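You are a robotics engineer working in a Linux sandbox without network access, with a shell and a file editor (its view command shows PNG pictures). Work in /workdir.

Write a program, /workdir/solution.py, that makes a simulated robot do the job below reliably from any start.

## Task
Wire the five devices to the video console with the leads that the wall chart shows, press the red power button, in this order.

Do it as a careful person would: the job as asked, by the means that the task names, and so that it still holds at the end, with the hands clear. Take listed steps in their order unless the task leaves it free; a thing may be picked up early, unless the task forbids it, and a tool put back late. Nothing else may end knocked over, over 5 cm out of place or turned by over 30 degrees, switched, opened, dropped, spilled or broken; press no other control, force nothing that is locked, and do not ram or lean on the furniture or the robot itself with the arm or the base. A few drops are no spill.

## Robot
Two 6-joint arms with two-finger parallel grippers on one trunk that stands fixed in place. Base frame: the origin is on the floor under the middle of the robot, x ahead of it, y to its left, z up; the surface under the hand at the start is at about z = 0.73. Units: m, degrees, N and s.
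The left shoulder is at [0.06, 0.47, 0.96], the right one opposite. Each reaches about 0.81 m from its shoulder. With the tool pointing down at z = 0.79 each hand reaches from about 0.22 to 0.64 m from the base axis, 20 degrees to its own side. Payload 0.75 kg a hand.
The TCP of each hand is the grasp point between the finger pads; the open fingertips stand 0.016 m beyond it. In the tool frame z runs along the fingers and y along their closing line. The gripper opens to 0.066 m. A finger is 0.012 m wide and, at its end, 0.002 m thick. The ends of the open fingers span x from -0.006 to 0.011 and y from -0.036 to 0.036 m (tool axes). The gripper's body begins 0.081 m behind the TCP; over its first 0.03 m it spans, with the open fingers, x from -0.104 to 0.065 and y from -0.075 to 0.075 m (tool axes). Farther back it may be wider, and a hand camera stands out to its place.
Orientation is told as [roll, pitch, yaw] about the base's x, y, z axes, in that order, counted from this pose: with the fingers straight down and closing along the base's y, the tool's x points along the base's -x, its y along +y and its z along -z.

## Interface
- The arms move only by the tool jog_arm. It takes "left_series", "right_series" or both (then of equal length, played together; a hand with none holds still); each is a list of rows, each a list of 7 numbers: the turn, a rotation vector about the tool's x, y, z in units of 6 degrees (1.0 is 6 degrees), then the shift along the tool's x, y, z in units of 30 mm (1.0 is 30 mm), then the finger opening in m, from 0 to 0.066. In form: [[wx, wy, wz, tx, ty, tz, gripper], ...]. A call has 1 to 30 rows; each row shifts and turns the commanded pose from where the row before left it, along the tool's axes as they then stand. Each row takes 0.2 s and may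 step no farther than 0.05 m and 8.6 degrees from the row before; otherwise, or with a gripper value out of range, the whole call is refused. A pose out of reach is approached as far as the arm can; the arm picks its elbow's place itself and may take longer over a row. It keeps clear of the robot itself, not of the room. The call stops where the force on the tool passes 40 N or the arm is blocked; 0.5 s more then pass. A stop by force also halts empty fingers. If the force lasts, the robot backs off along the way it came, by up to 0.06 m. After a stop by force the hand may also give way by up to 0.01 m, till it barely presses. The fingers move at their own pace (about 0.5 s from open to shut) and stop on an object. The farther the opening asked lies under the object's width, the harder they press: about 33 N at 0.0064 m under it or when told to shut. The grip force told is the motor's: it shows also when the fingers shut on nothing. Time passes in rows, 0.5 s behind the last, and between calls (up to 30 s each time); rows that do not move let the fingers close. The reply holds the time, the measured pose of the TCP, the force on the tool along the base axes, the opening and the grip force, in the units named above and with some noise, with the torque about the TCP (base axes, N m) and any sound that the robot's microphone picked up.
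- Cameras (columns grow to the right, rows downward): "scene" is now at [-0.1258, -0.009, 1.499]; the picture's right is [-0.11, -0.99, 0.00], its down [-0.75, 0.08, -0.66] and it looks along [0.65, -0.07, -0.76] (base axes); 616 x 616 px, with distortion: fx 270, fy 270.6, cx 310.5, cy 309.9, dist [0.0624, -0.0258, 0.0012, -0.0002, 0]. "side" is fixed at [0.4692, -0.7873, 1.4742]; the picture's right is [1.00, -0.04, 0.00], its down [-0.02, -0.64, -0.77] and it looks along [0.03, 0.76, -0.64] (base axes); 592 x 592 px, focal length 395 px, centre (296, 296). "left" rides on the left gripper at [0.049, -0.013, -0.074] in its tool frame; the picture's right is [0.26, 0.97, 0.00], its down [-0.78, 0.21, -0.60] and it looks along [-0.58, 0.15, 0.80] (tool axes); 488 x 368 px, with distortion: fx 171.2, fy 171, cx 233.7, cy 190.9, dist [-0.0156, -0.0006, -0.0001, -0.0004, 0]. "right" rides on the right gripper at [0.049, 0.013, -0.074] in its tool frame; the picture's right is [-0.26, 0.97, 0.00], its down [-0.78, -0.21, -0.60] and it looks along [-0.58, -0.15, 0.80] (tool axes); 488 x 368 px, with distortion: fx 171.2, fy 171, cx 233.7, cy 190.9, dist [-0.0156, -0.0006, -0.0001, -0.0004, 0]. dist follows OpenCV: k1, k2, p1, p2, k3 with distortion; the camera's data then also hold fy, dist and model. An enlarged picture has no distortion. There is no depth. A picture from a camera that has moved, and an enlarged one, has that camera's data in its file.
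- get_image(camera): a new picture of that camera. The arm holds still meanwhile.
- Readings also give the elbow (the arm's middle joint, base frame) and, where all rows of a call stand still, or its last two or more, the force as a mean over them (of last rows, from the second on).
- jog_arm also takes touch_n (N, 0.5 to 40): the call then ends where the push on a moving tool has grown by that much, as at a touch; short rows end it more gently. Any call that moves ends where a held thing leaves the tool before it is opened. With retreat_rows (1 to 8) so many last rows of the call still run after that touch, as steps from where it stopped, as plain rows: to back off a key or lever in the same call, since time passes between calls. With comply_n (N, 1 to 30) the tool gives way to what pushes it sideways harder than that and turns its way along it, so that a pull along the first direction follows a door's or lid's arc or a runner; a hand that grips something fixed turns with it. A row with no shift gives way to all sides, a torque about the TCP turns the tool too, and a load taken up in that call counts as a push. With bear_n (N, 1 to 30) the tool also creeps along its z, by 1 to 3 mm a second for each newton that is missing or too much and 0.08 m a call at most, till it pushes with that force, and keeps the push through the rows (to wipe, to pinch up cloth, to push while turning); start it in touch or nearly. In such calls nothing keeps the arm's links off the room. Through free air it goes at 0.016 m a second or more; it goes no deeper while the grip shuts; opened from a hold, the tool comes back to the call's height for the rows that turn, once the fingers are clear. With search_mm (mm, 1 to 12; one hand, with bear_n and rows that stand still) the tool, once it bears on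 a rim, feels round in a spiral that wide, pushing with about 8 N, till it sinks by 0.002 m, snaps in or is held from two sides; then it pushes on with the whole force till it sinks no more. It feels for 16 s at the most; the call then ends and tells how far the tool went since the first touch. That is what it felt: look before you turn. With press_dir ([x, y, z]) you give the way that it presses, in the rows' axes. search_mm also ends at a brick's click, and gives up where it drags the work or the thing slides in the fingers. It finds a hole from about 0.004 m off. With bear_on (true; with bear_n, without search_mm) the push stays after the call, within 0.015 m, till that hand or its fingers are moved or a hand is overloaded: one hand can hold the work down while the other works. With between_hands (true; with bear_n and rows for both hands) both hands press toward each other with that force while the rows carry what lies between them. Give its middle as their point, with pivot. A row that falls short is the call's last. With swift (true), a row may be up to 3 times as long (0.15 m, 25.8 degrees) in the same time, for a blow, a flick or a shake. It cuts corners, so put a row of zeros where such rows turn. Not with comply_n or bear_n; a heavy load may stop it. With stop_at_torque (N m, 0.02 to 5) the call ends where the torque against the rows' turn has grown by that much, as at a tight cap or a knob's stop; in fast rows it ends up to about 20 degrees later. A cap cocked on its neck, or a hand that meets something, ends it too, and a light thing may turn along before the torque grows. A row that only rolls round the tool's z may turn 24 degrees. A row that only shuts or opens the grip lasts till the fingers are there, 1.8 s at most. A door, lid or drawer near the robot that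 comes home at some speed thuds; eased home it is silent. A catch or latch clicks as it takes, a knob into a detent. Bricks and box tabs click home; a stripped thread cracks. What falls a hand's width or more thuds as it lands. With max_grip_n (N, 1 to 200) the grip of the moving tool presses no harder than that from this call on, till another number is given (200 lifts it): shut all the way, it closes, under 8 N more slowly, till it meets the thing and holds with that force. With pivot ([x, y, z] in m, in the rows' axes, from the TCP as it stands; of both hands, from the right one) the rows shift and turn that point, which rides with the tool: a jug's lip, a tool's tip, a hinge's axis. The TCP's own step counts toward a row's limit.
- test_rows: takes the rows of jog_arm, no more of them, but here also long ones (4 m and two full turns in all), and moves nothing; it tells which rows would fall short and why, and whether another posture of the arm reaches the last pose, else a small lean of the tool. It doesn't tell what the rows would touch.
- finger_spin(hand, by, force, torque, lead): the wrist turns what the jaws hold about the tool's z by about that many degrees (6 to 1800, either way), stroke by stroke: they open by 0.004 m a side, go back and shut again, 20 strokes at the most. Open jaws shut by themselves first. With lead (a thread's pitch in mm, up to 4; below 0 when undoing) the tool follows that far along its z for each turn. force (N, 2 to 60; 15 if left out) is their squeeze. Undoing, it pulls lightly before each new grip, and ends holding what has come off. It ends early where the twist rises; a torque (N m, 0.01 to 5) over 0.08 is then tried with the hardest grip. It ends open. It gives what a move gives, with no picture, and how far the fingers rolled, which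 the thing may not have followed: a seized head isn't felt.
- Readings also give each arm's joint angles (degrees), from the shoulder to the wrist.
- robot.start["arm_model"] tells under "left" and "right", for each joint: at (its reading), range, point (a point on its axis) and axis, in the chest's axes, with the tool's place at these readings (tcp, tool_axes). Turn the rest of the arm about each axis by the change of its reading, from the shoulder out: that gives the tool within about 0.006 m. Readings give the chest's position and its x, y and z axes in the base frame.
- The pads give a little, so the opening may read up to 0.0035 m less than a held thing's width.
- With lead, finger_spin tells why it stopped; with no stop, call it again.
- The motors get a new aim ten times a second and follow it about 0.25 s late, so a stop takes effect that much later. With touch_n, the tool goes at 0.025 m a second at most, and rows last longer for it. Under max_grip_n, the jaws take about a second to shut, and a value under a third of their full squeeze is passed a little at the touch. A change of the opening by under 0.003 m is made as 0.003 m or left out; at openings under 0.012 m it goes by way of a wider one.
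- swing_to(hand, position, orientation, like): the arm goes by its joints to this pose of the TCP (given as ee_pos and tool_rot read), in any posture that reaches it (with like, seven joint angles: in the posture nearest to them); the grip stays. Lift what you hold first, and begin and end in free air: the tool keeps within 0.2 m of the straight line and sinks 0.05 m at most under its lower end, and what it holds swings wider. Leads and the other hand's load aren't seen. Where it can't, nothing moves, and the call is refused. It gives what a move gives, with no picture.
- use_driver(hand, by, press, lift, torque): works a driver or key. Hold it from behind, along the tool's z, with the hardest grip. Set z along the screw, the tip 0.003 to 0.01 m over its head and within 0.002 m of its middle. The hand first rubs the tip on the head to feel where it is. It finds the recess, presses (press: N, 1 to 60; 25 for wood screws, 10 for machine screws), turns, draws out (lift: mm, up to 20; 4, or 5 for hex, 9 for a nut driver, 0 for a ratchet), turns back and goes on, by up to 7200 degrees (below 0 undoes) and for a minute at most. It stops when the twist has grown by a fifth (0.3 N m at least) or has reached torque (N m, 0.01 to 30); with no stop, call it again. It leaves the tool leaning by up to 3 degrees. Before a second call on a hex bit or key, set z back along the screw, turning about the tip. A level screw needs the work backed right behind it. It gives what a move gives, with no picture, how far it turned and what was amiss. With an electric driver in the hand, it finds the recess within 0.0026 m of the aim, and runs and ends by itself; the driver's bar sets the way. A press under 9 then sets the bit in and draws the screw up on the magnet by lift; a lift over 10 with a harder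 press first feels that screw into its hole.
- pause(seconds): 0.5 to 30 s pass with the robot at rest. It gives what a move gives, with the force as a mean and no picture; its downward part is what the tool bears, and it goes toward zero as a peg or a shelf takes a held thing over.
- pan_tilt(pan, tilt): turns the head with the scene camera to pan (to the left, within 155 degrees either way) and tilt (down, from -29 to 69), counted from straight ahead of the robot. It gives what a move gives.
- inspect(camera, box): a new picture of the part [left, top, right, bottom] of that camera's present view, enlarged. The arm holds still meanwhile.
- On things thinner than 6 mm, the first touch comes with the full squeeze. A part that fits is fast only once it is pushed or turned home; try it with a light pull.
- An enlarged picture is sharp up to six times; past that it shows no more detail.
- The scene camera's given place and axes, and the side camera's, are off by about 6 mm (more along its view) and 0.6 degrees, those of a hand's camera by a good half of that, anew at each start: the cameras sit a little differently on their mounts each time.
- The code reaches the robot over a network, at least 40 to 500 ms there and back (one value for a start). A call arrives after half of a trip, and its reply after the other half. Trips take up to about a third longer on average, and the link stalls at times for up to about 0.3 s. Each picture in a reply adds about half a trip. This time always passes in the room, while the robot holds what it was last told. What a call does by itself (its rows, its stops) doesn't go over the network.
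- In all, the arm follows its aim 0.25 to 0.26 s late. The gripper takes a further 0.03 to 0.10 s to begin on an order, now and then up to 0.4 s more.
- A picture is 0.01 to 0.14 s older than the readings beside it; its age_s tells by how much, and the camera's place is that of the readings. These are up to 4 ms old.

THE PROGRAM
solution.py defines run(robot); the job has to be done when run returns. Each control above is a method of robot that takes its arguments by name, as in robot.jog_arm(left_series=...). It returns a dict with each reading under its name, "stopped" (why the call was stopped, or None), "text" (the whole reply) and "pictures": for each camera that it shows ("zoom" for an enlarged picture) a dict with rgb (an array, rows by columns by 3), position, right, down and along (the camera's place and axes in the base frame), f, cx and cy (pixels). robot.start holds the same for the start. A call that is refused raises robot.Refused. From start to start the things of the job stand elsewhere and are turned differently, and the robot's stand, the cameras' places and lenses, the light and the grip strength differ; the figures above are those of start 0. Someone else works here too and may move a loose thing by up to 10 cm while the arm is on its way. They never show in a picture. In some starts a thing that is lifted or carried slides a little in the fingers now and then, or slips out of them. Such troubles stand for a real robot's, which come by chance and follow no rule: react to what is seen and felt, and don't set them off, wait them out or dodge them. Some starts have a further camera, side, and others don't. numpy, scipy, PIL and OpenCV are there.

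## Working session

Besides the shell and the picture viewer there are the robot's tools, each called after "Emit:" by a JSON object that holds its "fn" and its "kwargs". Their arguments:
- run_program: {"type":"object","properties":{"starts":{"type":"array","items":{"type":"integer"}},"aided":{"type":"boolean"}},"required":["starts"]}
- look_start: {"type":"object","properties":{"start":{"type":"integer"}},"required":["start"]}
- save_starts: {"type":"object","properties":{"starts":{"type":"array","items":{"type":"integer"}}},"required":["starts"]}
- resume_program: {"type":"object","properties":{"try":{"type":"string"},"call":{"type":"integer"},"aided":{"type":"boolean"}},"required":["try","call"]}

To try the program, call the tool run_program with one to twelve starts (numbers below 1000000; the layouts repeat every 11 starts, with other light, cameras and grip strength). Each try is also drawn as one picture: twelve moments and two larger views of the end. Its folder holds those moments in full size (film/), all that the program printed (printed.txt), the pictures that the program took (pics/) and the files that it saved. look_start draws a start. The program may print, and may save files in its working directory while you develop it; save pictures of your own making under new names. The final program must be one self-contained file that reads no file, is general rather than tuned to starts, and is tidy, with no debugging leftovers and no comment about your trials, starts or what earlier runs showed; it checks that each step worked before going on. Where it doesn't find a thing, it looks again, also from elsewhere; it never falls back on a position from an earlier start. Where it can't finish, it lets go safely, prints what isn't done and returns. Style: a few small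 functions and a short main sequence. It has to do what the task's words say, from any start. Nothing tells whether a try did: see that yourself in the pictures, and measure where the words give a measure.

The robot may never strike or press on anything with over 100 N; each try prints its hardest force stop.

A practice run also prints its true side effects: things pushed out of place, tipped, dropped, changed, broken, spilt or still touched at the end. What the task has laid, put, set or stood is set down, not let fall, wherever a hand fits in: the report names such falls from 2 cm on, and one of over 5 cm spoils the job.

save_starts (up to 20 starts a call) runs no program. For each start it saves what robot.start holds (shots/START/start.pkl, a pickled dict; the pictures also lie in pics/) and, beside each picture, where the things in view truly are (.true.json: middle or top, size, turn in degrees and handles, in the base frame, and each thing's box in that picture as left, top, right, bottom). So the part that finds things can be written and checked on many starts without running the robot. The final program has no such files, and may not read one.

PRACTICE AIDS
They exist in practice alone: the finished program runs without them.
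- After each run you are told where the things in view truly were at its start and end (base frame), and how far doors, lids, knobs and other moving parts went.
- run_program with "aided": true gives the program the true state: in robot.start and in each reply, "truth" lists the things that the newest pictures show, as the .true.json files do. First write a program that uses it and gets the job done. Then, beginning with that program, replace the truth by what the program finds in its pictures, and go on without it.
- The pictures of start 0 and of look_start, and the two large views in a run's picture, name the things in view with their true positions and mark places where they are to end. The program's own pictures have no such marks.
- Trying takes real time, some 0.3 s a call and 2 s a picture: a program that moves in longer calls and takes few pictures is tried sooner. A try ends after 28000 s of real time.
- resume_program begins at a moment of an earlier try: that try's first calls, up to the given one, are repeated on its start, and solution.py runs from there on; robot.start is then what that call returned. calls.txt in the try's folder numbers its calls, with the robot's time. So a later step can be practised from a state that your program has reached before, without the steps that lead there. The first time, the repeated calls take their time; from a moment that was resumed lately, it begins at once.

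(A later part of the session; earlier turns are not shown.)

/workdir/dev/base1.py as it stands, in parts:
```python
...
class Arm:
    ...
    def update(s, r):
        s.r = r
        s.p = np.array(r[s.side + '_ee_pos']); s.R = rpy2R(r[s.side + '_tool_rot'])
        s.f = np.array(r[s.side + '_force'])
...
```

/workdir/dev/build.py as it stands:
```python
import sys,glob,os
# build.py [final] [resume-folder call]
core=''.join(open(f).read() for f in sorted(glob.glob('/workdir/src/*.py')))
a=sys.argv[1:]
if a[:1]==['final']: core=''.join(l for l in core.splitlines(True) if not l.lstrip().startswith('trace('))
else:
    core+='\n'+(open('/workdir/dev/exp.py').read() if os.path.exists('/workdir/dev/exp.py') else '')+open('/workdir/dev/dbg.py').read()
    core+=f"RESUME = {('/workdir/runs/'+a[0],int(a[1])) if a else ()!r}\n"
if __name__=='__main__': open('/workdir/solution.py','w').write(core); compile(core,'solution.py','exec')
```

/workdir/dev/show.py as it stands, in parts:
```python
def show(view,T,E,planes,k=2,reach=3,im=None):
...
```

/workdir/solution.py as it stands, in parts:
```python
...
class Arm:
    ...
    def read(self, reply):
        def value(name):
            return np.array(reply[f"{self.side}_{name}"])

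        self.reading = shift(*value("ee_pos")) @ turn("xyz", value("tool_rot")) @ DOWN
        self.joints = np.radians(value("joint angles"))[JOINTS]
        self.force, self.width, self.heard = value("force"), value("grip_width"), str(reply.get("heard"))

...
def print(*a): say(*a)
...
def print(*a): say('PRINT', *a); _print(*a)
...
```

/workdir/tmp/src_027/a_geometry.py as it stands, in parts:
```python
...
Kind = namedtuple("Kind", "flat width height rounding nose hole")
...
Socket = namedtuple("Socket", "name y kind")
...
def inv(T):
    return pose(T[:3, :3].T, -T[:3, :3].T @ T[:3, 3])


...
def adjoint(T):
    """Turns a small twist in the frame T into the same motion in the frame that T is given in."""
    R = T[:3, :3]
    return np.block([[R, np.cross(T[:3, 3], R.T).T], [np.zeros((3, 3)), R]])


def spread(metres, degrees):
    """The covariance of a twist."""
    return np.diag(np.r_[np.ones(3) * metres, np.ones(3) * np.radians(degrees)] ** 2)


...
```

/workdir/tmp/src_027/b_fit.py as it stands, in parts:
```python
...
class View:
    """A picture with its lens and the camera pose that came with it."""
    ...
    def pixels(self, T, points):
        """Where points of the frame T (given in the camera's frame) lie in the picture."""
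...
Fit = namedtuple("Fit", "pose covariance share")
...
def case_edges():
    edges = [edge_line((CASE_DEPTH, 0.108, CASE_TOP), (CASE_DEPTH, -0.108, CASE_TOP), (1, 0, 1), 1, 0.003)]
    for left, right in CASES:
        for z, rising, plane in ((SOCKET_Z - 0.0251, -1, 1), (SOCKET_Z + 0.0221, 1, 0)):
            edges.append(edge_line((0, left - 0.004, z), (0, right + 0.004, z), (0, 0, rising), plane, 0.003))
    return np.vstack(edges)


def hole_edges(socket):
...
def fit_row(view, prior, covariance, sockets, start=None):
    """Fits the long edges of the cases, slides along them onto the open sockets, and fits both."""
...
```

```bash
cd /workdir && cat src/a_geometry.py src/b_fit.py
```

```text
"""Wire five devices to the video console as the wall chart shows, then press the power button.

Places are given in the row frame. Its origin is on the desk under the middle of the console's
front, x runs into the sockets, y to the left and z up. A plug's frame sits on the front of its
body, with x along its nose.
"""
from collections import Counter, namedtuple
from contextlib import contextmanager, suppress
from itertools import combinations, islice, permutations

import cv2
import numpy as np
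from scipy.linalg import block_diag
from scipy.sparse import diags
from scipy.sparse.csgraph import dijkstra
from scipy.spatial.distance import cdist
from scipy.spatial.transform import Rotation

Kind = namedtuple("Kind", "flat width height rounding nose hole")
BARREL = Kind(False, 0.012, 0.012, 0.0010, 0.010, (0.0065, 0.0065))
JACK = Kind(False, 0.012, 0.012, 0.0006, 0.014, (0.0045, 0.0045))
HDMI = Kind(True, 0.020, 0.011, 0.0015, 0.009, (0.01525, 0.0057))
USB = Kind(True, 0.016, 0.010, 0.0017, 0.009, (0.0133, 0.0057))
BODY, SLEEVE = 0.028, 0.010

Socket = namedtuple("Socket", "name y kind")
DEVICES = [Socket("key light", 0.255, BARREL), Socket("studio camera", 0.168, HDMI),
           Socket("desk microphone", -0.1544, JACK), Socket("preview screen", -0.2434, HDMI),
           Socket("video drive", -0.3357, USB)]
PORTS = [Socket("console CAM", 0.088, HDMI), Socket("console LIGHT", 0.044, BARREL),
         Socket("console SCREEN", 0.0, HDMI), Socket("console MIC", -0.044, JACK),
         Socket("console DRIVE", -0.088, USB)]
CASES = [(0.2855, 0.2235), (0.209, 0.127), (0.1125, -0.1125), (-0.125, -0.185), (-0.1975, -0.2895),
         (-0.3055, -0.3675)]
SOCKET_Z, CASE_TOP, CASE_DEPTH, BUTTON_TOP = 0.028, 0.0522, 0.109, 0.061
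COLOURS = ("red", "yellow", "green", "blue", "white")


class Trouble(Exception):
    """A step did not work."""


# ---------------------------------------------------------------- geometry

def pose(rotation, position):
    T = np.eye(4)
    T[:3, :3], T[:3, 3] = rotation, position
    return T


def shift(x=0.0, y=0.0, z=0.0):
    return pose(np.eye(3), (x, y, z))


def turn(axes, degrees):
    return pose(Rotation.from_euler(axes, degrees, degrees=True).as_matrix(), 0)


def twist(six):
    """The pose of a shift and a rotation vector."""
    return pose(cv2.Rodrigues(np.array(six[3:], float))[0], six[:3])


def untwist(T):
    return np.r_[T[:3, 3], Rotation.from_matrix(T[:3, :3]).as_rotvec()]


def inv(T):
    return pose(T[:3, :3].T, -T[:3, :3].T @ T[:3, 3])


def apply(T, points):
    return np.asarray(points) @ T[:3, :3].T + T[:3, 3]


def adjoint(T):
    """Turns a small twist in the frame T into the same motion in the frame that T is given in."""
    R = T[:3, :3]
    return np.block([[R, np.cross(T[:3, 3], R.T).T], [np.zeros((3, 3)), R]])


def spread(metres, degrees):
    """The covariance of a twist."""
    return np.diag(np.r_[np.ones(3) * metres, np.ones(3) * np.radians(degrees)] ** 2)


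def unit(v):
    return v / np.maximum(np.linalg.norm(v, axis=-1, keepdims=True), 1e-12)


def heading(T):
    return np.degrees(np.arctan2(T[1, 0], T[0, 0]))


def grid(*axes):
    return np.stack(np.meshgrid(*axes, indexing="ij"), -1).reshape(-1, len(axes))


# ---------------------------------------------------------------- fitting models to pictures

def sample(image, uv):
    at = uv.reshape(-1, uv.shape[-2], 2).astype(np.float32)
    values = cv2.remap(image, at[..., 0], at[..., 1], cv2.INTER_LINEAR, borderMode=cv2.BORDER_REPLICATE)
    return values.reshape(uv.shape[:-1] + image.shape[2:])


class View:
    """A picture with its lens and the camera pose that came with it."""

    def __init__(self, picture, gains=1.0):
        self.rgb = (picture["rgb"] * np.asarray(gains)).astype(np.float32)
        self.size = np.array(self.rgb.shape[1::-1])
        self.focal = np.array([picture["f"], picture.get("fy", picture["f"])])
        self.centre = np.array([picture["cx"], picture["cy"]]) - 0.5
        self.dist = picture.get("dist", np.zeros(5))
        axes = np.array([picture["right"], picture["down"], picture["along"]]).T
        self.pose = pose(Rotation.from_matrix(axes).as_matrix(), picture["position"])
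        self.hidden = np.zeros(self.rgb.shape[:2], np.uint8)

    def pixels(self, T, points):
        """Where points of the frame T (given in the camera's frame) lie in the picture."""
        p = apply(T, points)
        x, y = np.moveaxis(p[..., :2] / np.maximum(p[..., 2:], 1e-3), -1, 0)
        k1, k2, p1, p2, k3 = self.dist
        r = np.minimum(x * x + y * y, 4)
        bent = [x * k + 2 * p1 * x * y + p2 * (r + 2 * x * x), y * k + p1 * (r + 2 * y * y) + 2 * p2 * x * y]
        return np.stack(bent, -1) * self.focal + self.centre

    def shows(self, uv):
        return (uv > 3).all(-1) & (uv < self.size - 4).all(-1) & (sample(self.hidden, uv) == 0)

    def hide(self, T, points, margin=0.0004):
        """Marks what lies behind the hull of these points as not to be used."""
        points = (points[:, None] + margin * np.r_[np.eye(3), -np.eye(3)]).reshape(-1, 3)
        uv = np.clip(self.pixels(T, points), -8000, 8000)
        cv2.fillConvexPoly(self.hidden, cv2.convexHull(uv.round().astype(np.int32)), 1)

    def tones(self):
        """Two planes that rise by about 1 at a clear edge: lightness, and the brown of the desk."""
        light = self.rgb.mean(2) + 20
        return np.dstack([4 * np.log(light), 4.8 * (self.rgb[..., 0] - self.rgb[..., 2]) / light])


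def edge_line(start, end, rising, plane, step):
    """Edge samples: point, tangent, the way in which the plane's value rises, the plane's number."""
    start, end = np.array(start, float), np.array(end, float)
    n = max(2, int(np.linalg.norm(end - start) / step))
    points = start + np.outer((np.arange(n) + 0.5) / n, end - start)
    return np.c_[points, np.tile(np.r_[unit(end - start), rising, plane], (n, 1))]


def project_edges(view, T, edges):
    uv = view.pixels(T, edges[:, :3])
    along, rising = (view.pixels(T, edges[:, :3] + 1e-4 * edges[:, k:k + 3]) - uv for k in (3, 6))
    along = unit(along)
    across = np.c_[-along[:, 1], along[:, 0]]
    return uv, along, across * np.sign((across * rising).sum(1))[:, None]


def find_edges(view, T, edges, planes, reach):
    """Seeks each edge across its line. Gives its pixel, its normal, its weight and whether it is in view.

    A single plane only picks the edge; the picture's own colours then place it.
    """
    uv, along, across = project_edges(view, T, edges)
    rows, steps = np.arange(len(edges)), np.arange(-reach - 3, reach + 3.1, 0.5)
    path = uv[:, None] + steps[:, None] * across[:, None]
    band = [path + k * along[:, None] for k in (-1, 0, 1)]
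    level = sum(sample(planes, b) for b in band) / 3
    if planes.ndim == 2:
        shade = sum(sample(view.rgb, b) for b in band)
    else:
        level = level[rows, :, edges[:, 9].astype(int)]
        shade = level[..., None]
    clear, steps = view.shows(path), steps[3:-3]
    rise = (level[:, 6:] - level[:, :-6]) * (clear[:, 6:] & clear[:, :-6])
    best = (rise * (1 - 0.4 * (steps / reach) ** 2)).argmax(1)
    change = shade[:, 5:-1] - shade[:, 1:-5]
    change = (change * unit(change[rows, best])[:, None]).sum(2) * (abs(steps - steps[best, None]) <= 3)
    peak = np.clip(change - 0.5 * change.max(1, keepdims=True), 1e-9, None)
    seen = clear[:, len(steps) // 2] & clear[:, len(steps) // 2 + 6]
    weight = np.clip(3 * rise[rows, best] - 0.6, 0, 1) * seen * (abs(steps[best]) < reach)
    return uv + (peak @ steps / peak.sum(1))[:, None] * across, across, weight, seen


def contrast(view, T, edges, plane, width):
    """How well these edges lie on rises of the plane."""
    uv, _, across = project_edges(view, T, edges)
    return np.clip(sample(plane, uv + width * across) - sample(plane, uv - width * across), -1, 1) @ view.shows(uv)


Fit = namedtuple("Fit", "pose covariance share")


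def fit_edges(view, planes, edges_at, prior, covariance, reaches, start=None):
    """Moves a model onto its edges in the picture; share tells how many of them were met."""
    T, stiffness = prior if start is None else start, np.linalg.inv(covariance)
    for reach in reaches:
        edges = edges_at(T)
        target, across, weight, seen = find_edges(view, T, edges, planes, reach)
        points, scale = edges[:, :3], max(reach / 4, 0.6)
        for _ in range(3):
            uv = view.pixels(T, points)
            miss = ((target - uv) * across).sum(1)
            slope = np.array([((view.pixels(T @ twist(d), points) - uv) * across).sum(1)
                              for d in np.eye(6) * 1e-6]) * 1e6
            pull = slope * 0.25 * weight / (scale + miss ** 2 / scale) ** 2
            total = pull @ slope.T + stiffness
            T = T @ twist(np.linalg.solve(total, pull @ miss - stiffness @ untwist(inv(prior) @ T)))
    return Fit(T, np.linalg.inv(total), ((weight > 0.3) & (abs(miss) < 1.2)).sum() / max(seen.sum(), 12))


# ---------------------------------------------------------------- the row of devices

def case_edges():
    edges = [edge_line((CASE_DEPTH, 0.108, CASE_TOP), (CASE_DEPTH, -0.108, CASE_TOP), (1, 0, 1), 1, 0.003)]
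    for left, right in CASES:
        for z, rising, plane in ((SOCKET_Z - 0.0251, -1, 1), (SOCKET_Z + 0.0221, 1, 0)):
            edges.append(edge_line((0, left - 0.004, z), (0, right + 0.004, z), (0, 0, rising), plane, 0.003))
    return np.vstack(edges)


def hole_edges(socket):
    w, h = np.array(socket.kind.hole) / 2
    if socket.kind.flat:
        corners = np.array([(0, w, h), (0, -w, h), (0, -w, -h), (0, w, -h)])
    else:
        corners = np.array([(0, w * np.cos(a), h * np.sin(a)) for a in np.arange(12) * np.pi / 6]) * 1.02
    edges = np.vstack([edge_line(0.9 * a + 0.1 * b, 0.1 * a + 0.9 * b, unit(a + b), 0, 0.0014)
                       for a, b in zip(corners, np.roll(corners, 1, 0))])
    return edges + np.r_[0, socket.y, SOCKET_Z, np.zeros(7)]


def guess_row(view, prior, covariance, rng):
    """Improves a rough guess at the row's pose: the cases are grey and the desk round them is brown."""
    brown = cv2.GaussianBlur(np.clip(view.tones()[..., 1] - 1.5, -0.7, 0.7), (0, 0), 2)
    y = np.linspace(-0.36, 0.28, 40)
    grey = np.r_[grid([0], y, [0.008, 0.03]), grid([0.02], y, [CASE_TOP]), grid([0.1], y[16:32], [CASE_TOP])]
    desk = np.r_[grid([-0.008, -0.025], y, [0]), grid([0.12], y[16:32], [CASE_TOP]),
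                 grid(np.linspace(0, 0.06, 10), [-0.382, 0.3], [0.025])]
    points, sign = np.r_[grey, desk], np.r_[-np.ones(len(grey)), np.ones(len(desk))]

    def agreement(T):
        uv = view.pixels(T, points)
        return sample(brown, uv) @ (sign * view.shows(uv))

    T = prior
    for scale in (1.2, 0.8, 0.5, 0.25, 0.1):
        guesses = rng.multivariate_normal(np.zeros(6), covariance * scale ** 2, 600)
        T = max([T] + [T @ twist(d) for d in guesses], key=agreement)
    return T


def fit_row(view, prior, covariance, sockets, start=None):
    """Fits the long edges of the cases, slides along them onto the open sockets, and fits both."""
    planes, cases, eye = view.tones(), case_edges(), inv(prior)[:3, 3]
    cases = cases[abs(cases[:, 1] - eye[1]) < max(0.25, 1.3 * np.hypot(eye[0], eye[2]))]
    holes = np.vstack([hole_edges(s) for s in sockets] + [cases[:1]])
    T = fit_edges(view, planes, lambda _: cases, prior, covariance, (9, 6, 4), start).pose
    light = cv2.GaussianBlur(planes[..., 0], (0, 0), 0.7)
    side = 3 * covariance[1, 1] ** 0.5
    slides = grid([0], sorted(np.arange(-side, side, 0.0007), key=abs), [0, -0.001, 0.001])
    T = max((T @ shift(*d) for d in slides), key=lambda T: contrast(view, T, holes, light, 1.5))
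    return fit_edges(view, planes, lambda _: np.r_[cases, holes], prior, covariance, (4, 3, 2.5, 2.5), T)


def search_row(view, prior, covariance):
    """Fits the bare row from one guess after another, since one case looks much like the next."""
    fits, rng = [], np.random.default_rng(0)
    while len(fits) < 3 and all(fit.share < 0.8 for fit in fits):
        fits.append(fit_row(view, prior, covariance, DEVICES + PORTS, guess_row(view, prior, covariance, rng)))
    return max(fits, key=lambda fit: fit.share)


def white_balance(view, T):
    """Gains that make the top of the cases a light grey."""
    tops = np.concatenate([np.arange(right + 0.01, left - 0.01, 0.004) for left, right in CASES])
    uv = view.pixels(T, grid([0.024, 0.032], tops, [CASE_TOP]))
    return 160 / np.median(sample(view.rgb, uv)[view.shows(uv)], 0)
```

```bash
cd /workdir && ls runs | tail -8 && grep -v "^\[[0-9]*\] pull" runs/029*/log.txt | tail -n 110 | cut -c1-170 | head -70
```

```text
027_start101
027_start102
027_start104
027_start106
027_start107
027_start109
028_start104
029_start104
[78] push 15 [ 3.37 -4.38  1.66 -0.17 -0.41 -0.16] [-8.90 -3.60 -7.30]
[79]   locate l True [-26  44  44] moved [-0.02  4.43  0.29] [ 0.02 -0.06  0.05] share 0.84
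[79]    seen [ 3.41  0.20  2.06 -0.12 -0.43 -0.12] [ 47.30  50.20  72.30 -34.90  46.60  66.80]
[80] push 20 [ 3.80 -4.78  1.76  0.08 -0.39 -0.64] [-12.40  -2.20  -7.20]
[81]   locate l True [-26  44  44] moved [-0.07  4.84 -0.01] [ 0.06 -0.07  0.13] share 0.84
[81]    seen [ 3.78  0.16  2.03  0.15 -0.42 -0.53] [ 47.30  50.20  72.10 -34.90  46.70  66.10]
[82] push 24 [ 5.26 -5.28  2.01 -0.19 -0.56 -0.56] [-16.40  -1.80  -5.30]
[83]   locate l True [-24  44  44] moved [-0.10  5.37  0.19] [ 0.06 -0.09  0.14] share 0.86
[83]    seen [ 5.10  0.26  2.53 -0.15 -0.60 -0.38] [ 47.20  50.30  72.00 -34.90  46.50  66.30]
[84] push 24 [ 6.47 -5.70  2.40  0.07 -0.65 -0.46] [-22.20  -2.90  -0.70]
[85] push 24 [ 6.34 -5.54  1.91  0.07 -0.49 -0.46] [-18.40   0.50  -3.00]
[86] push 24 [ 6.38 -5.85  1.96  0.16 -0.42 -0.72] [-17.70  -2.60 -10.00]
[87] push 24 [ 6.50 -5.52  2.29 -0.01 -0.47 -0.40] [-17.80  -2.30  -1.30]
[88] push 28 [ 6.45 -6.14  2.14 -0.10 -0.47 -0.35] [-20.10  -2.80  -6.50]
[89] RESULT 0 False 11 6.5
[95]   locate l True [-49  43  43] moved [ 0.01 -0.02  0.06] [-0.01 -0.00 -0.01] share 0.76
[96]   plug [ 0.09 -0.09 -1.57 -0.00  4.11 -0.58] 0.81 w 10.6
[96] held [ 1.22 -0.26  1.01 -0.23 -1.04 -0.34] -31.0381
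[99] near [-2.69  1.82 -0.39  0.29 -0.12  0.50]
[100]   locate l True [-34  49  42] moved [-0.00  3.31 -0.06] [ 0.04  0.03  0.03] share 0.83
[100]    seen [-3.08  5.22 -0.07  0.29 -0.04  0.53] [ 48.60  48.60  77.30 -43.70  44.00  76.90]
[101] push 1 [ 1.91 -0.07 -1.45  0.43  0.14  0.32] [-5.80  3.20  1.30]
[102]   locate l True [-29  47  41] moved [-0.14  3.34 -0.01] [ 0.06  0.01  0.09] share 0.86
[102]    seen [ 1.43  3.31 -1.07  0.46  0.16  0.43] [ 48.40  49.60  75.50 -42.70  44.70  75.20]
[103] push 5 [ 2.80 -2.43 -0.36  0.07 -0.09 -0.08] [-2.10 -3.10 -2.30]
[104]   locate l True [-29  44  43] moved [-0.02  3.83  0.24] [ 0.08 -0.05  0.08] share 0.86
[104]    seen [ 1.90 -0.17  0.45  0.08 -0.13 -0.12] [ 48.40  49.60  75.40 -42.70  44.30  75.00]
[105] push 10 [ 3.20 -4.22  0.25 -0.28 -0.11 -0.27] [-4.10 -4.00 -3.40]
[106]   locate l True [-27  44  43] moved [ 0.06  4.05  0.11] [ 0.09  0.01  0.08] share 0.86
[106]    seen [ 3.08 -0.14  0.55 -0.16 -0.08 -0.21] [ 48.40  49.60  75.30 -42.50  43.90  74.80]
[107] push 15 [ 3.73 -4.45  0.34 -0.37 -0.21 -0.32] [-6.00 -6.10 -4.80]
[108]   locate l True [-27  44  43] moved [ 0.15  4.32 -0.03] [ 0.11  0.01  0.13] share 0.88
[108]    seen [ 3.77 -0.13  0.56 -0.28 -0.16 -0.20] [ 48.30  49.60  75.30 -42.50  43.80  74.80]
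[109] push 20 [ 4.34 -4.92  0.64 -0.54 -0.31 -0.42] [-10.10  -6.90  -3.30]
[110]   locate l True [-26  44  43] moved [ 0.04  4.53 -0.23] [ 0.09  0.03  0.09] share 0.87
[110]    seen [ 4.17 -0.06  0.57 -0.41 -0.26 -0.26] [ 48.30  49.60  75.20 -42.60  43.60  74.90]
[111] push 24 [ 7.26 -5.44  0.40 -0.30 -0.43 -0.29] [-16.90  -2.50   3.60]
[112]   locate l True [-24  44  42] moved [-0.36  5.25 -0.25] [ 0.09  0.00  0.08] share 0.88
[112]    seen [ 6.93 -0.06  0.49 -0.24 -0.43 -0.25] [ 48.20  50.10  74.30 -42.60  44.00  74.60]
[113] push 24 [ 8.64 -5.38  0.23 -0.08 -0.46 -1.03] [-10.10 -11.50  -7.50]
[114]    HEARD heard: snap
[114] push 24 [10.06 -5.32  0.44 -0.56 -0.20 -0.27] [-12.50  -3.20  -6.40]
[115] RESULT 1 True 8 10.1
[120]    HEARD heard: pop
[123]   locate l True [-49  43  43] moved [-0.00 -0.05 -0.04] [ 0.01  0.00  0.01] share 0.79
[124]   plug [-0.02  0.07  0.25 -0.01 -0.75  0.24] 0.79 w 10.6
[124] held [ 1.04 -0.25  1.10 -0.12 -0.29 -0.13] -30.2924
[127] near [-1.76  0.05  0.36  0.04 -0.22  0.52]
[128]   locate l True [-32  47  42] moved [ 0.10  2.90 -0.12] [ 0.05 -0.03  0.07] share 0.85
[128]    seen [-2.05  3.10  0.35  0.07 -0.19  0.57] [ 48.40  48.90  76.50 -42.10  44.30  75.10]
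[129] push 1 [ 1.64 -0.15 -0.79  0.19 -0.03  0.28] [-4.90  2.60  1.80]
[130]   locate l True [-29  47  42] moved [ 0.10  3.33  0.01] [ 0.05 -0.03  0.10] share 0.84
[130]    seen [ 1.55  3.10 -0.51  0.23 -0.01  0.42] [ 48.10  49.40  75.40 -41.40  44.60  73.90]
[131] push 5 [ 1.92 -4.11  0.91 -0.32  0.14  0.25] [-4.20 -1.40 -5.30]
[132]   locate l True [-28  43  43] moved [ 0.17  3.71  0.03] [ 0.07 -0.07  0.07] share 0.85
[132]    seen [ 2.00 -0.21  1.24 -0.27  0.07  0.31] [ 48.20  49.50  74.70 -40.60  44.70  73.30]
[133] push 10 [ 3.44 -4.06  0.80 -0.27 -0.21 -0.28] [-3.10 -4.60 -3.00]
[134]   locate l True [-27  44  43] moved [ 0.25  3.96  0.04] [ 0.05 -0.01  0.07] share 0.86
[134]    seen [ 3.32 -0.02  1.12 -0.19 -0.19 -0.21] [ 48.10  49.50  74.90 -41.10  44.20  73.20]
[135] push 15 [ 5.74 -4.65  1.06 -0.28 -0.40 -0.19] [-11.60  -0.60   3.60]
[136]   locate l True [-25  44  43] moved [-0.12  4.46 -0.09] [ 0.06 -0.00  0.07] share 0.88
[136]    seen [ 5.52 -0.02  1.00 -0.19 -0.37 -0.10] [ 48.00  49.90  74.30 -41.20  44.40  73.10]
[137] push 20 [ 5.94 -5.15  0.75 -0.12 -0.27 -0.60] [-9.90 -5.90 -5.00]
[138]   locate l True [-24  44  43] moved [ 0.22  4.82  0.24] [ 0.09 -0.04  0.10] share 0.87
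[138]    seen [ 6.00 -0.07  1.06  0.01 -0.30 -0.43] [ 48.00  50.00  74.10 -40.90  44.50  72.50]
[139] push 24 [ 6.85 -5.08  0.81 -0.30 -0.39 -0.59] [-13.50  -5.00  -2.30]
[140]   locate l True [-24  44  43] moved [ 0.17  5.17  0.11] [ 0.09  0.02  0.13] share 0.88
[140]    seen [ 6.75 -0.01  1.06 -0.22 -0.31 -0.45] [ 47.90  50.00  74.00 -40.90  44.20  72.40]
[141] push 24 [ 7.19 -5.32  1.00 -0.22 -0.32 -0.65] [-16.00  -5.30   0.10]
[142] push 24 [ 7.44 -4.81  0.68 -0.37 -0.19 -0.26] [-15.40  -2.80  -2.90]
```

```bash
cd /workdir && grep -v "^\[[0-9]*\] pull" runs/029*/log.txt | grep -n "locate\|near\|RESULT\|=====" | cut -c1-150 | head -24; echo; for r in runs/027*/ runs/024*/; do grep -h "locate" $r/log.txt | awk '{print $NF}' ; done | sort | uniq -c | awk '{printf "%s:%s ", $2,$1}'
```

```text
3:[14]   locate l True [-203  136  249] moved [ -9.86 -26.81  17.03] [-7.20  0.61  1.59] share 0.9
4:[14]   locate l True [-157   81  165] moved [-3.82  2.06 -3.32] [ 0.54 -0.04 -0.31] share 0.97
5:[14]   locate l True [-132  185  125] moved [-8.12 -0.06 -0.17] [ 0.02  1.09 -0.59] share 0.97
8:[23]   locate r True [-194 -179  239] moved [ -2.23 -13.59  11.76] [ 0.37  0.53 -1.91] share 0.9
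9:[23]   locate r True [-146 -120  157] moved [-3.36  1.76 -2.34] [ 0.20 -0.08  0.12] share 0.96
10:[23]   locate r True [-115 -219  122] moved [-1.87 -0.31  0.65] [ 0.15  0.36  0.27] share 0.96
14:[28] ===== yellow console LIGHT left [-97.72 -32.49 -48.50] 0.016 -30.0 0.0 True
15:[30]   locate l True [-113  -14   53] moved [ 0.33 -2.61  1.16] [-0.78 -0.53  0.04] share 0.92
18:[40]   locate l True [-46  50  42] moved [ 0.58  0.14 -1.04] [ 0.08  0.12 -0.03] share 0.81
21:[44] near [-2.21 -0.02  0.30  0.28 -0.64  0.28]
22:[45]   locate l True [-33  46  42] moved [-0.14  2.96  0.03] [-0.02 -0.08  0.05] share 0.84
25:[47]   locate l True [-29  47  41] moved [-0.14  3.09  0.11] [-0.03 -0.08  0.01] share 0.86
28:[49]   locate l True [-28  40  42] moved [-0.03  0.16  0.01] [-0.02 -0.11  0.01] share 0.83
31:[51]   locate l True [-27  40  42] moved [ 0.07  0.00  0.28] [ 0.03 -0.12  0.06] share 0.84
34:[53]   locate l True [-26  44  42] moved [ 0.25  4.31  0.07] [ 0.00 -0.10  0.06] share 0.86
37:[55]   locate l True [-25  44  42] moved [ 0.14  4.78 -0.16] [ 0.04 -0.08  0.12] share 0.88
40:[57]   locate l True [-24  44  42] moved [-0.08  4.85 -0.12] [ 0.03 -0.07  0.08] share 0.87
44:[59] RESULT 1 True 7 10.7
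46:[66]   locate l True [-49  45  42] moved [ 0.12 -0.26  0.08] [-0.02 -0.03 -0.00] share 0.75
49:[70] near [-1.54 -0.13 -0.22  0.46 -0.50  0.11]
50:[71]   locate l True [-31  47  42] moved [-0.14  3.06  0.03] [-0.03 -0.01 -0.02] share 0.86
53:[73]   locate l True [-28  46  43] moved [-0.12  3.30 -0.25] [-0.02 -0.01  0.04] share 0.84
56:[75]   locate l True [-28  42  43] moved [-0.04  0.04 -0.03] [-0.03 -0.06  0.01] share 0.82
59:[77]   locate l True [-27  40  43] moved [ 0.20  0.06  0.23] [ 0.03 -0.07  0.07] share 0.84

0.62:1 0.72:1 0.73:1 0.75:1 0.76:2 0.78:2 0.79:1 0.8:2 0.81:5 0.82:4 0.83:10 0.84:6 0.85:9 0.86:12 0.87:7 0.88:18 0.89:28 0.9:39 0.91:32 0.92:38 0.93:26 0.94:43 0.95:44 0.96:44 0.97:31 0.98:44 0.99:18 1.0:47 
```

```bash
cd /workdir && cat dev/t28.py; ls dev; cat dev/ed.py
```

```text
import glob,re,sys,numpy as np
nums=lambda s:[float(x) for x in re.findall(r'-?\d+\.?\d*',s)]
A=[]
for f in sorted(sum((glob.glob(f'/workdir/runs/{r}_start*') for r in sys.argv[1:]),[])):
    cur=None
    for l in open(f+'/log.txt'):
        t=re.sub(r'^\[\d+\] *','',l)
        if t.startswith('====='): w=t.split(); who=(w[1][0]+('c' if w[2]=='console' else 'd'),re.search(r'(left|right) \[',t).group(1)[0]); cur=None
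        elif t.startswith(('sure','tug')): cur=None
        elif t.startswith('near'): cur=dict(run=f[-12:],who=who,p=[],snap=False,near=nums(t),dp=None); A.append(cur)
        elif cur and t.startswith('push'): cur['p'].append(nums(t))
        elif cur and 'snap' in t: cur['snap']=True
        elif cur and t.startswith('plug') and cur['dp'] is None: cur['dp']=nums(t)[4]
for a in A:
    p=np.array(a['p']); m=p[2:5]; a['fy'],a['fz']=m[:,8].mean(),m[:,9].mean(); a['n']=len(p); a['dy'],a['dz']=m[-1,2],m[-1,3]
print('failed:')
for a in A:
    if not a['snap']: p=np.array(a['p']); print(a['run'],a['who'],a['n'],f"fy {a['fy']:.1f} fz {a['fz']:.1f} dy {a['dy']:.1f} dz {a['dz']:.1f} depth {p[-1,1]:.1f} dpitch {a['dp']}")
for who in sorted({a['who'] for a in A}):
    s=[a for a in A if a['who']==who and a['snap']]
    if s: print(who,len(s),sum(a['who']==who and not a['snap'] for a in A),' '.join(f"{k} {np.mean([a[k] for a in s]):.1f}±{np.std([a[k] for a in s]):.1f}" for k in('n','fy','fz','dy','dz')))
for side in 'lr':
  for lo,hi in((-20,-5),(-5,-3),(-3,-1),(-1,1),(1,3),(3,20)):
    s=[a for a in A if lo<=a['fz']<hi and a['who'][1]==side]
    if s: print(side,'fz',lo,hi,len(s),'fail',sum(not a['snap'] for a in s),'n',round(np.mean([a['n'] for a in s]),1))
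base0.py
base1.py
build.py
bw.py
calls.py
ct.py
dbg.py
ed.py
exp.py
first.py
geo.py
k1.py
k2.py
k3.py
kin.py
last.py
looks.py
m1.py
m10.py
m11.py
m12.py
m13.py
m2.py
m3.py
m4.py
m5.py
m6.py
m7.py
m8.py
m9.py
maps.py
mont.py
mp.py
pic.py
plot.py
replay.py
show.py
sm.py
surveys.py
t1.py
t10.py
t11.py
t12.py
t13.py
t14.py
t15.py
t16.py
t17.py
t2.py
t20.py
t21.py
t22.py
t23.py
t24.py
t25.py
t26.py
t27.py
t28.py
t3.py
t4.py
t5.py
t6.py
t7.py
t8.py
t9.py
v1.py
v2.py
v3.py
vis1.py
vis2.py
vis3.py
def sub(p,*pairs):
    p='/workdir/'+p; s=open(p).read()
    for a,b in zip(pairs[::2],pairs[1::2]):
        assert s.count(a)==1,(p,a,s.count(a)); s=s.replace(a,b)
    open(p,'w').write(s)
```

```bash
cd /workdir && : > dev/exp.py.new && mv dev/exp.py tmp/exp_029.py && mv dev/exp.py.new dev/exp.py && python3 dev/build.py && cat dev/replay.py && cat dev/looks.py | head -40 && cat dev/t27.py | head -40
```

```text
import sys,os; sys.path.insert(0,'/workdir/dev')
from mont import mont
def replay(folder,upto=10**6,src=None):
    argv=sys.argv; sys.argv=['x']; import importlib,build; importlib.reload(build); sys.argv=argv
    G={}; exec(compile(open(src).read() if src else build.core,'core','exec'),G); exec(open('/workdir/dev/show.py').read(),G)
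    G['TAPE']=G['Tape'](None,'/workdir/runs/'+folder,upto,'/workdir/tmp/replay.txt')
    try: G['_run'](G['TAPE'])
    except (SystemExit,AssertionError) as e: print(e)
    return G
def overlay(G,fit,k=2,crop=None):
    import cv2
    n,v,planes,E,f,who,prior=fit; im=G['show'](v,f.pose,E,planes,k)
    if crop: h,w=im.shape[:2]; im=im[int(h*crop[1]):int(h*crop[3]),int(w*crop[0]):int(w*crop[2])].copy()
    cv2.putText(im,f'{n} {who} {f.share:.2f}',(5,20),0,.7,(0,255,255),2); return im
# collects every look_at_plug of a run: view, mount, tool, prior, truth  -> runs/X/looks.pkl
import sys,os,pickle; sys.path.insert(0,'/workdir/dev')
def collect(folder):
    G={}; exec(compile(open(f'/workdir/runs/{folder}/solution.py').read(),'core','exec'),G)
    G['TAPE']=G['Tape'](None,'/workdir/runs/'+folder,10**6,'/workdir/tmp/replay.txt'); out=[]; lap=G['look_at_plug']
    def hook(arm,colour,kind,*a):
        r=lap(arm,colour,kind,*a); n,v,_,_,f,_,prior=G['FITS'][-1]
        out.append(dict(n=n,view=dict(v.__dict__),mount=arm.mount,tool=arm.tool,row=arm.row,prior=prior,colour=colour,kind=tuple(kind),held=arm.opening==0,result=r,truth=G['TAPE'].calls[-1][2].get('truth')))
        del G['FITS'][:-1]; return r
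    G['look_at_plug']=hook
    try: G['_run'](G['TAPE'])
    except BaseException as e: print(repr(e))
    pickle.dump(out,open(f'/workdir/runs/{folder}/looks.pkl','wb')); return out
if __name__=='__main__':
    for f in sys.argv[1:]: print(f,len(collect(f)))
# evaluate hand-made plans: t27.py layout "plan" ...
import sys,re; A=sys.argv[1:]; sys.argv=['x']; sys.path.insert(0,'dev')
exec(open('dev/t11.py').read().split("if __name__")[0])
E,hands,mid=setup(int(A[0])); P=Planner(np.array([s.y for s in socks]),hands,mid)
for text in A[1:]:
    plan=P.random_plans()[:1]; plan[0,:,2]=2; k=10; W=text.split()
    for t,w in enumerate(W):
        e='RYGBW'.index(w[0])*2+(w[1]=='l')
        if '(' in w: plan[0,k]=e,float(w[3:-1])/100,t/30; k+=1
        else: plan[0,e,2]=t/30
    plan[0,:10,2]=np.minimum(plan[0,:10,2],1.5)
    del STEPS[:]; c=P.costs(plan,E)[0]; D=np.diff([0]+[c for l,c in STEPS if l])
    print(round(c,1),' '.join(f'{w}[{d:.1f}]' for w,d in zip(W,D)))
```

```bash
cd /workdir && cat > dev/t30.py <<'E'
# replays runs; at each look at the row also tries a fit with a wider doubt
import sys,os,pickle,numpy as np
def collect(folder):
    G={}; exec(compile(open(f'/workdir/runs/{folder}/solution.py').read(),'core','exec'),G)
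    G['TAPE']=G['Tape'](None,'/workdir/runs/'+folder,10**6,f'/workdir/tmp/replay_{folder}.txt'); out=[]
    fr=G['fit_row']
    def hook(view,prior,cov,sockets,start=None):
        f=fr(view,prior,cov,sockets,start)
        if start is None:
            who=sys._getframe(4).f_code.co_name; arm=sys._getframe(1).f_locals['self']
            v=dict(view.__dict__); v['rgb']=v['rgb'].astype(np.float16)
            out.append(dict(n=len(G['TAPE'].calls),who=who,view=v,prior=prior,cov=cov,sockets=[tuple(s)[:2]+(tuple(s.kind),) for s in sockets],fit=tuple(f),mount=arm.mount,tool=arm.tool,side=arm.side,joints=arm.joints))
        del G['FITS'][:-1]
        return f
    G['fit_row']=hook
    try: G['_run'](G['TAPE'])
    except BaseException as e: print(repr(e))
    pickle.dump(out,open(f'/workdir/tmp/rows_{folder}.pkl','wb')); return out
for f in sys.argv[1:]: print(f,len(collect(f)),flush=True)
E
(time python3 dev/t30.py 027_start104 027_start101 027_start109 024_start38 024_start36 024_start39 024_start43 > tmp/t30a.txt 2>&1 &  python3 dev/t30.py 027_start106 027_start107 027_start102 024_start29 024_start33 024_start42 > tmp/t30b.txt 2>&1; wait); cat tmp/t30a.txt tmp/t30b.txt; df -h /workdir | tail -1
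```

```text
Still running in the background as job /tmp/bash_jobs.1000/d1673050c666 (pid 10227).
```

```bash
cd /workdir && cat tmp/t30a.txt tmp/t30b.txt; ls -la tmp/rows_*; top -bn1 | head -12
```

```text
A step went wrong: the left arm was stopped in row 7 (left hand): the force on the tool passed its limit at 40 N (the readings are from after the stop); the commanded pose is now the measured one.
The five devices are wired and the console is on.
027_start104 35
The five devices are wired and the console is on.
027_start106 27
-rw-r--r-- 1 agent agent 44069089 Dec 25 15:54 tmp/rows_027_start104.pkl
-rw-r--r-- 1 agent agent 33997220 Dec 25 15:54 tmp/rows_027_start106.pkl
top - 15:59:44 up 16:17,  0 users,  load average: 2.07, 2.01, 1.47
Tasks: 86 total, 3 running, 83 sleep, 0 d-sleep, 0 stopped, 0 zombie
%Cpu(s): 95.3 us,  2.3 sy,  0.0 ni,  0.0 id,  0.0 wa,  0.0 hi,  0.0 si,  2.3 st 
MiB Mem :   3984.7 total,   3080.1 free,    710.5 used,    434.0 buff/cache     
MiB Swap:      0.0 total,      0.0 free,      0.0 used.   3274.3 avail Mem 

  PID USER      PR  NI    VIRT    RES    SHR S  %CPU  %MEM     TIME+ COMMAND
10233 agent     20   0  696584 236752  56232 R  98.7   5.8  16:01.56 python3.13
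10232 agent     20   0  687372 227016  56232 R  93.8   5.6  16:01.63 python3.13
10396 agent     20   0    8484   5560   3300 R   4.9   0.1   0:00.01 top
    1 root      10 -10   66836  14408   9968 S   0.0   0.4   4:36.25 process_a+
    2 root      20   0       0      0      0 S   0.0   0.0   0:00.02 kthreadd
```

```bash
cd /workdir && cat > dev/t31.py <<'E'
import sys,glob,pickle,numpy as np
A=sys.argv[1:]; sys.argv=['x']
exec(''.join(open(f).read() for f in sorted(glob.glob('/workdir/src/[ab]*.py'))))
np.set_printoptions(precision=1,suppress=True,linewidth=200,floatmode='fixed',sign=' ')
def load(f):
    for r in pickle.load(open(f,'rb')):
        v=View.__new__(View); v.__dict__.update(r['view']); v.rgb=v.rgb.astype(np.float32); r['view']=v
        r['sockets']=[Socket(a,b,Kind(*c)) for a,b,c in r['sockets']]; r['fit']=Fit(*r['fit']); yield r
def toolat(r,T): return (inv(T)@r['mount'])[:3,3]*1e3
if __name__=='__main__':
  for f in sorted(sum((glob.glob(f'/workdir/tmp/rows_*{a}*.pkl') for a in A),[])):
    print(f)
    for r in load(f):
        if r['who']!='plug_in': continue
        a=adjoint(r['tool']); w=fit_row(r['view'],r['prior'],r['cov']+a@spread(0.003,1.0)@a.T,r['sockets'])
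        print(r['n'],r['side'][0],toolat(r,r['prior']),'normal',toolat(r,r['fit'].pose)-toolat(r,r['prior']),f"{r['fit'].share:.2f}",'wide',toolat(r,w.pose)-toolat(r,r['prior']),f'{w.share:.2f}','sig y',f"{r['cov'][1,1]**.5*1e3:.1f}",len(r['sockets']))
E
OMP_NUM_THREADS=1 python3 dev/t31.py 027
```

```text
/workdir/tmp/rows_027_start104.pkl
60 r [ -51.2 -334.6   45.2] normal [ 0.7  0.6 -1.0] 1.00 wide [ 1.0  0.9 -1.3] 1.00 sig y 2.5 10
130 l [-52.9 -39.8  37.9] normal [ 0.6  1.5  0.2] 0.92 wide [ 0.5  1.7  0.3] 0.91 sig y 2.0 9
164 l [-48.4  90.7  38.9] normal [ 0.1 -0.3 -0.1] 0.84 wide [ 0.1 -0.3 -0.1] 0.84 sig y 1.6 8
216 r [-44.3 -92.7  37.9] normal [-0.0 -0.5 -0.4] 0.98 wide [-0.0 -0.6 -0.5] 0.97 sig y 2.2 7
246 l [-50.0 169.2  41.0] normal [-0.9 -0.2  0.1] 0.93 wide [-1.0  0.0  0.0] 0.93 sig y 1.7 6
277 l [-48.9 254.0  46.8] normal [-0.6  0.5 -1.7] 0.96 wide [-0.2  0.5 -1.8] 0.96 sig y 1.9 5
307 l [-47.3  50.6  41.0] normal [ 0.4 -0.1 -0.1] 0.81 wide [ 0.5  1.2 -0.2] 0.83 sig y 1.6 4
326 l [-49.3  45.1  42.9] normal [ 0.0  0.0  0.1] 0.78 wide [ 0.0  2.1  0.2] 0.84 sig y 1.5 4
345 l [-50.4  44.5  44.7] normal [ 0.1  1.3  0.1] 0.84 wide [ 0.1  1.7  0.3] 0.82 sig y 1.4 4
364 l [-52.4  44.0  41.3] normal [ 0.2  0.1  0.1] 0.84 wide [ 0.4  0.8  0.3] 0.85 sig y 0.5 4
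414 r [ -54.5 -243.8   39.4] normal [ 0.4 -0.1 -0.0] 0.98 wide [ 0.4 -0.3 -0.2] 0.99 sig y 1.7 3
444 l [-50.0  -0.7  43.9] normal [ 0.0 -0.0 -0.3] 0.83 wide [ 0.2 -0.1 -0.5] 0.85 sig y 0.9 2
463 l [-46.0  -0.2  46.6] normal [-0.0 -0.0 -0.1] 0.86 wide [-0.0 -0.1 -0.3] 0.88 sig y 0.5 2
493 r [ -61.6 -154.8   41.1] normal [-0.2 -0.3  0.1] 0.90 wide [-0.2 -0.4  0.1] 0.90 sig y 1.2 1
/workdir/tmp/rows_027_start106.pkl
61 r [-47.9 -93.6  41.6] normal [ 0.1 -0.8 -0.1] 0.92 wide [ 0.1 -0.8 -0.1] 0.93 sig y 2.4 10
131 l [-57.9 -40.1  34.3] normal [ 0.3  0.3  0.0] 0.96 wide [ 0.2  0.4  0.0] 0.96 sig y 1.8 9
161 l [-46.1  49.2  35.7] normal [ 0.2 -0.1  0.2] 0.98 wide [ 0.2 -0.1  0.2] 0.98 sig y 1.9 8
191 r [ -58.3 -157.3   37.9] normal [-0.5  0.1 -0.6] 0.95 wide [-0.8  0.3 -0.6] 0.95 sig y 1.0 7
221 l [-46.7  92.8  39.6] normal [ 0.6 -0.5  0.1] 0.92 wide [ 0.6 -0.5  0.0] 0.92 sig y 1.8 6
251 l [-52.1 168.9  38.9] normal [-0.1  0.3 -0.3] 0.96 wide [-0.0  0.3 -0.3] 0.96 sig y 1.6 5
281 l [-57.0 254.0  38.7] normal [-0.1  0.6 -0.1] 0.96 wide [ 0.3  0.7 -0.2] 0.95 sig y 1.5 4
330 r [ -55.3 -244.3   39.9] normal [ 0.3 -0.2  0.1] 0.98 wide [ 0.3 -0.2  0.1] 0.99 sig y 1.6 3
360 l [-54.8   0.5  39.2] normal [ 0.4 -0.1 -0.1] 0.90 wide [ 0.4 -0.1 -0.1] 0.89 sig y 1.6 2
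390 r [ -53.8 -337.6   40.6] normal [ 0.1  0.5 -0.3] 0.92 wide [ 0.1  0.5 -0.3] 0.92 sig y 2.0 1
```

```bash
cd /workdir && cat dev/show.py; cat > dev/t32.py <<'E'
import sys; B=sys.argv[1:]; sys.argv=['x']
exec(open('/workdir/dev/t31.py').read().split("if __name__")[0]); exec(open('/workdir/dev/show.py').read())
ims=[]
for r in load(f'/workdir/tmp/rows_{B[0]}.pkl'):
    if str(r['n']) in B[1:]:
        E=np.vstack([case_edges()]+[hole_edges(s) for s in r['sockets']]); v=r['view']
        im=np.clip(v.rgb[...,::-1],0,255).astype(np.uint8).copy(); im[v.hidden>0]//=2; k=3; im=cv2.resize(im,None,fx=k,fy=k,interpolation=cv2.INTER_CUBIC)
        for p in v.pixels(r['fit'].pose,E[:,:3]):
            if abs(p).max()<2000: cv2.circle(im,tuple(((p+.5)*k).astype(int).tolist()),1,(0,255,0),-1)
        ims.append(im[:700])
cv2.imwrite('/workdir/tmp/a.png',np.vstack(ims))
E
OMP_NUM_THREADS=1 python3 dev/t32.py 027_start104 307 326
```

```text
def show(view,T,E,planes,k=2,reach=3,im=None):
    if im is None:
        im=np.clip(255*(np.clip(view.rgb,0,255)/255)**.7,0,255).astype(np.uint8)[:,:,::-1].copy()
        im=cv2.resize(im,None,fx=k,fy=k,interpolation=cv2.INTER_CUBIC)
        cs,_=cv2.findContours(cv2.resize(view.hidden,None,fx=k,fy=k,interpolation=cv2.INTER_NEAREST),1,1); cv2.drawContours(im,cs,-1,(255,200,0),1)
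    q,n,w,seen=find_edges(view,T,E,planes,reach); uv=view.pixels(T,E[:,:3]); r=((q-uv)*n).sum(1)
    for i in range(len(E)):
        if abs(uv[i]).max()>3000: continue
        col=(0,255,0) if w[i]>.3 and abs(r[i])<1.2 else (0,0,255) if w[i]>.3 else (255,0,255) if seen[i] else (255,0,0)
        cv2.circle(im,tuple(((uv[i]+.5)*k*16-8).astype(int)),14,col,-1,cv2.LINE_AA,4)
    return im
```

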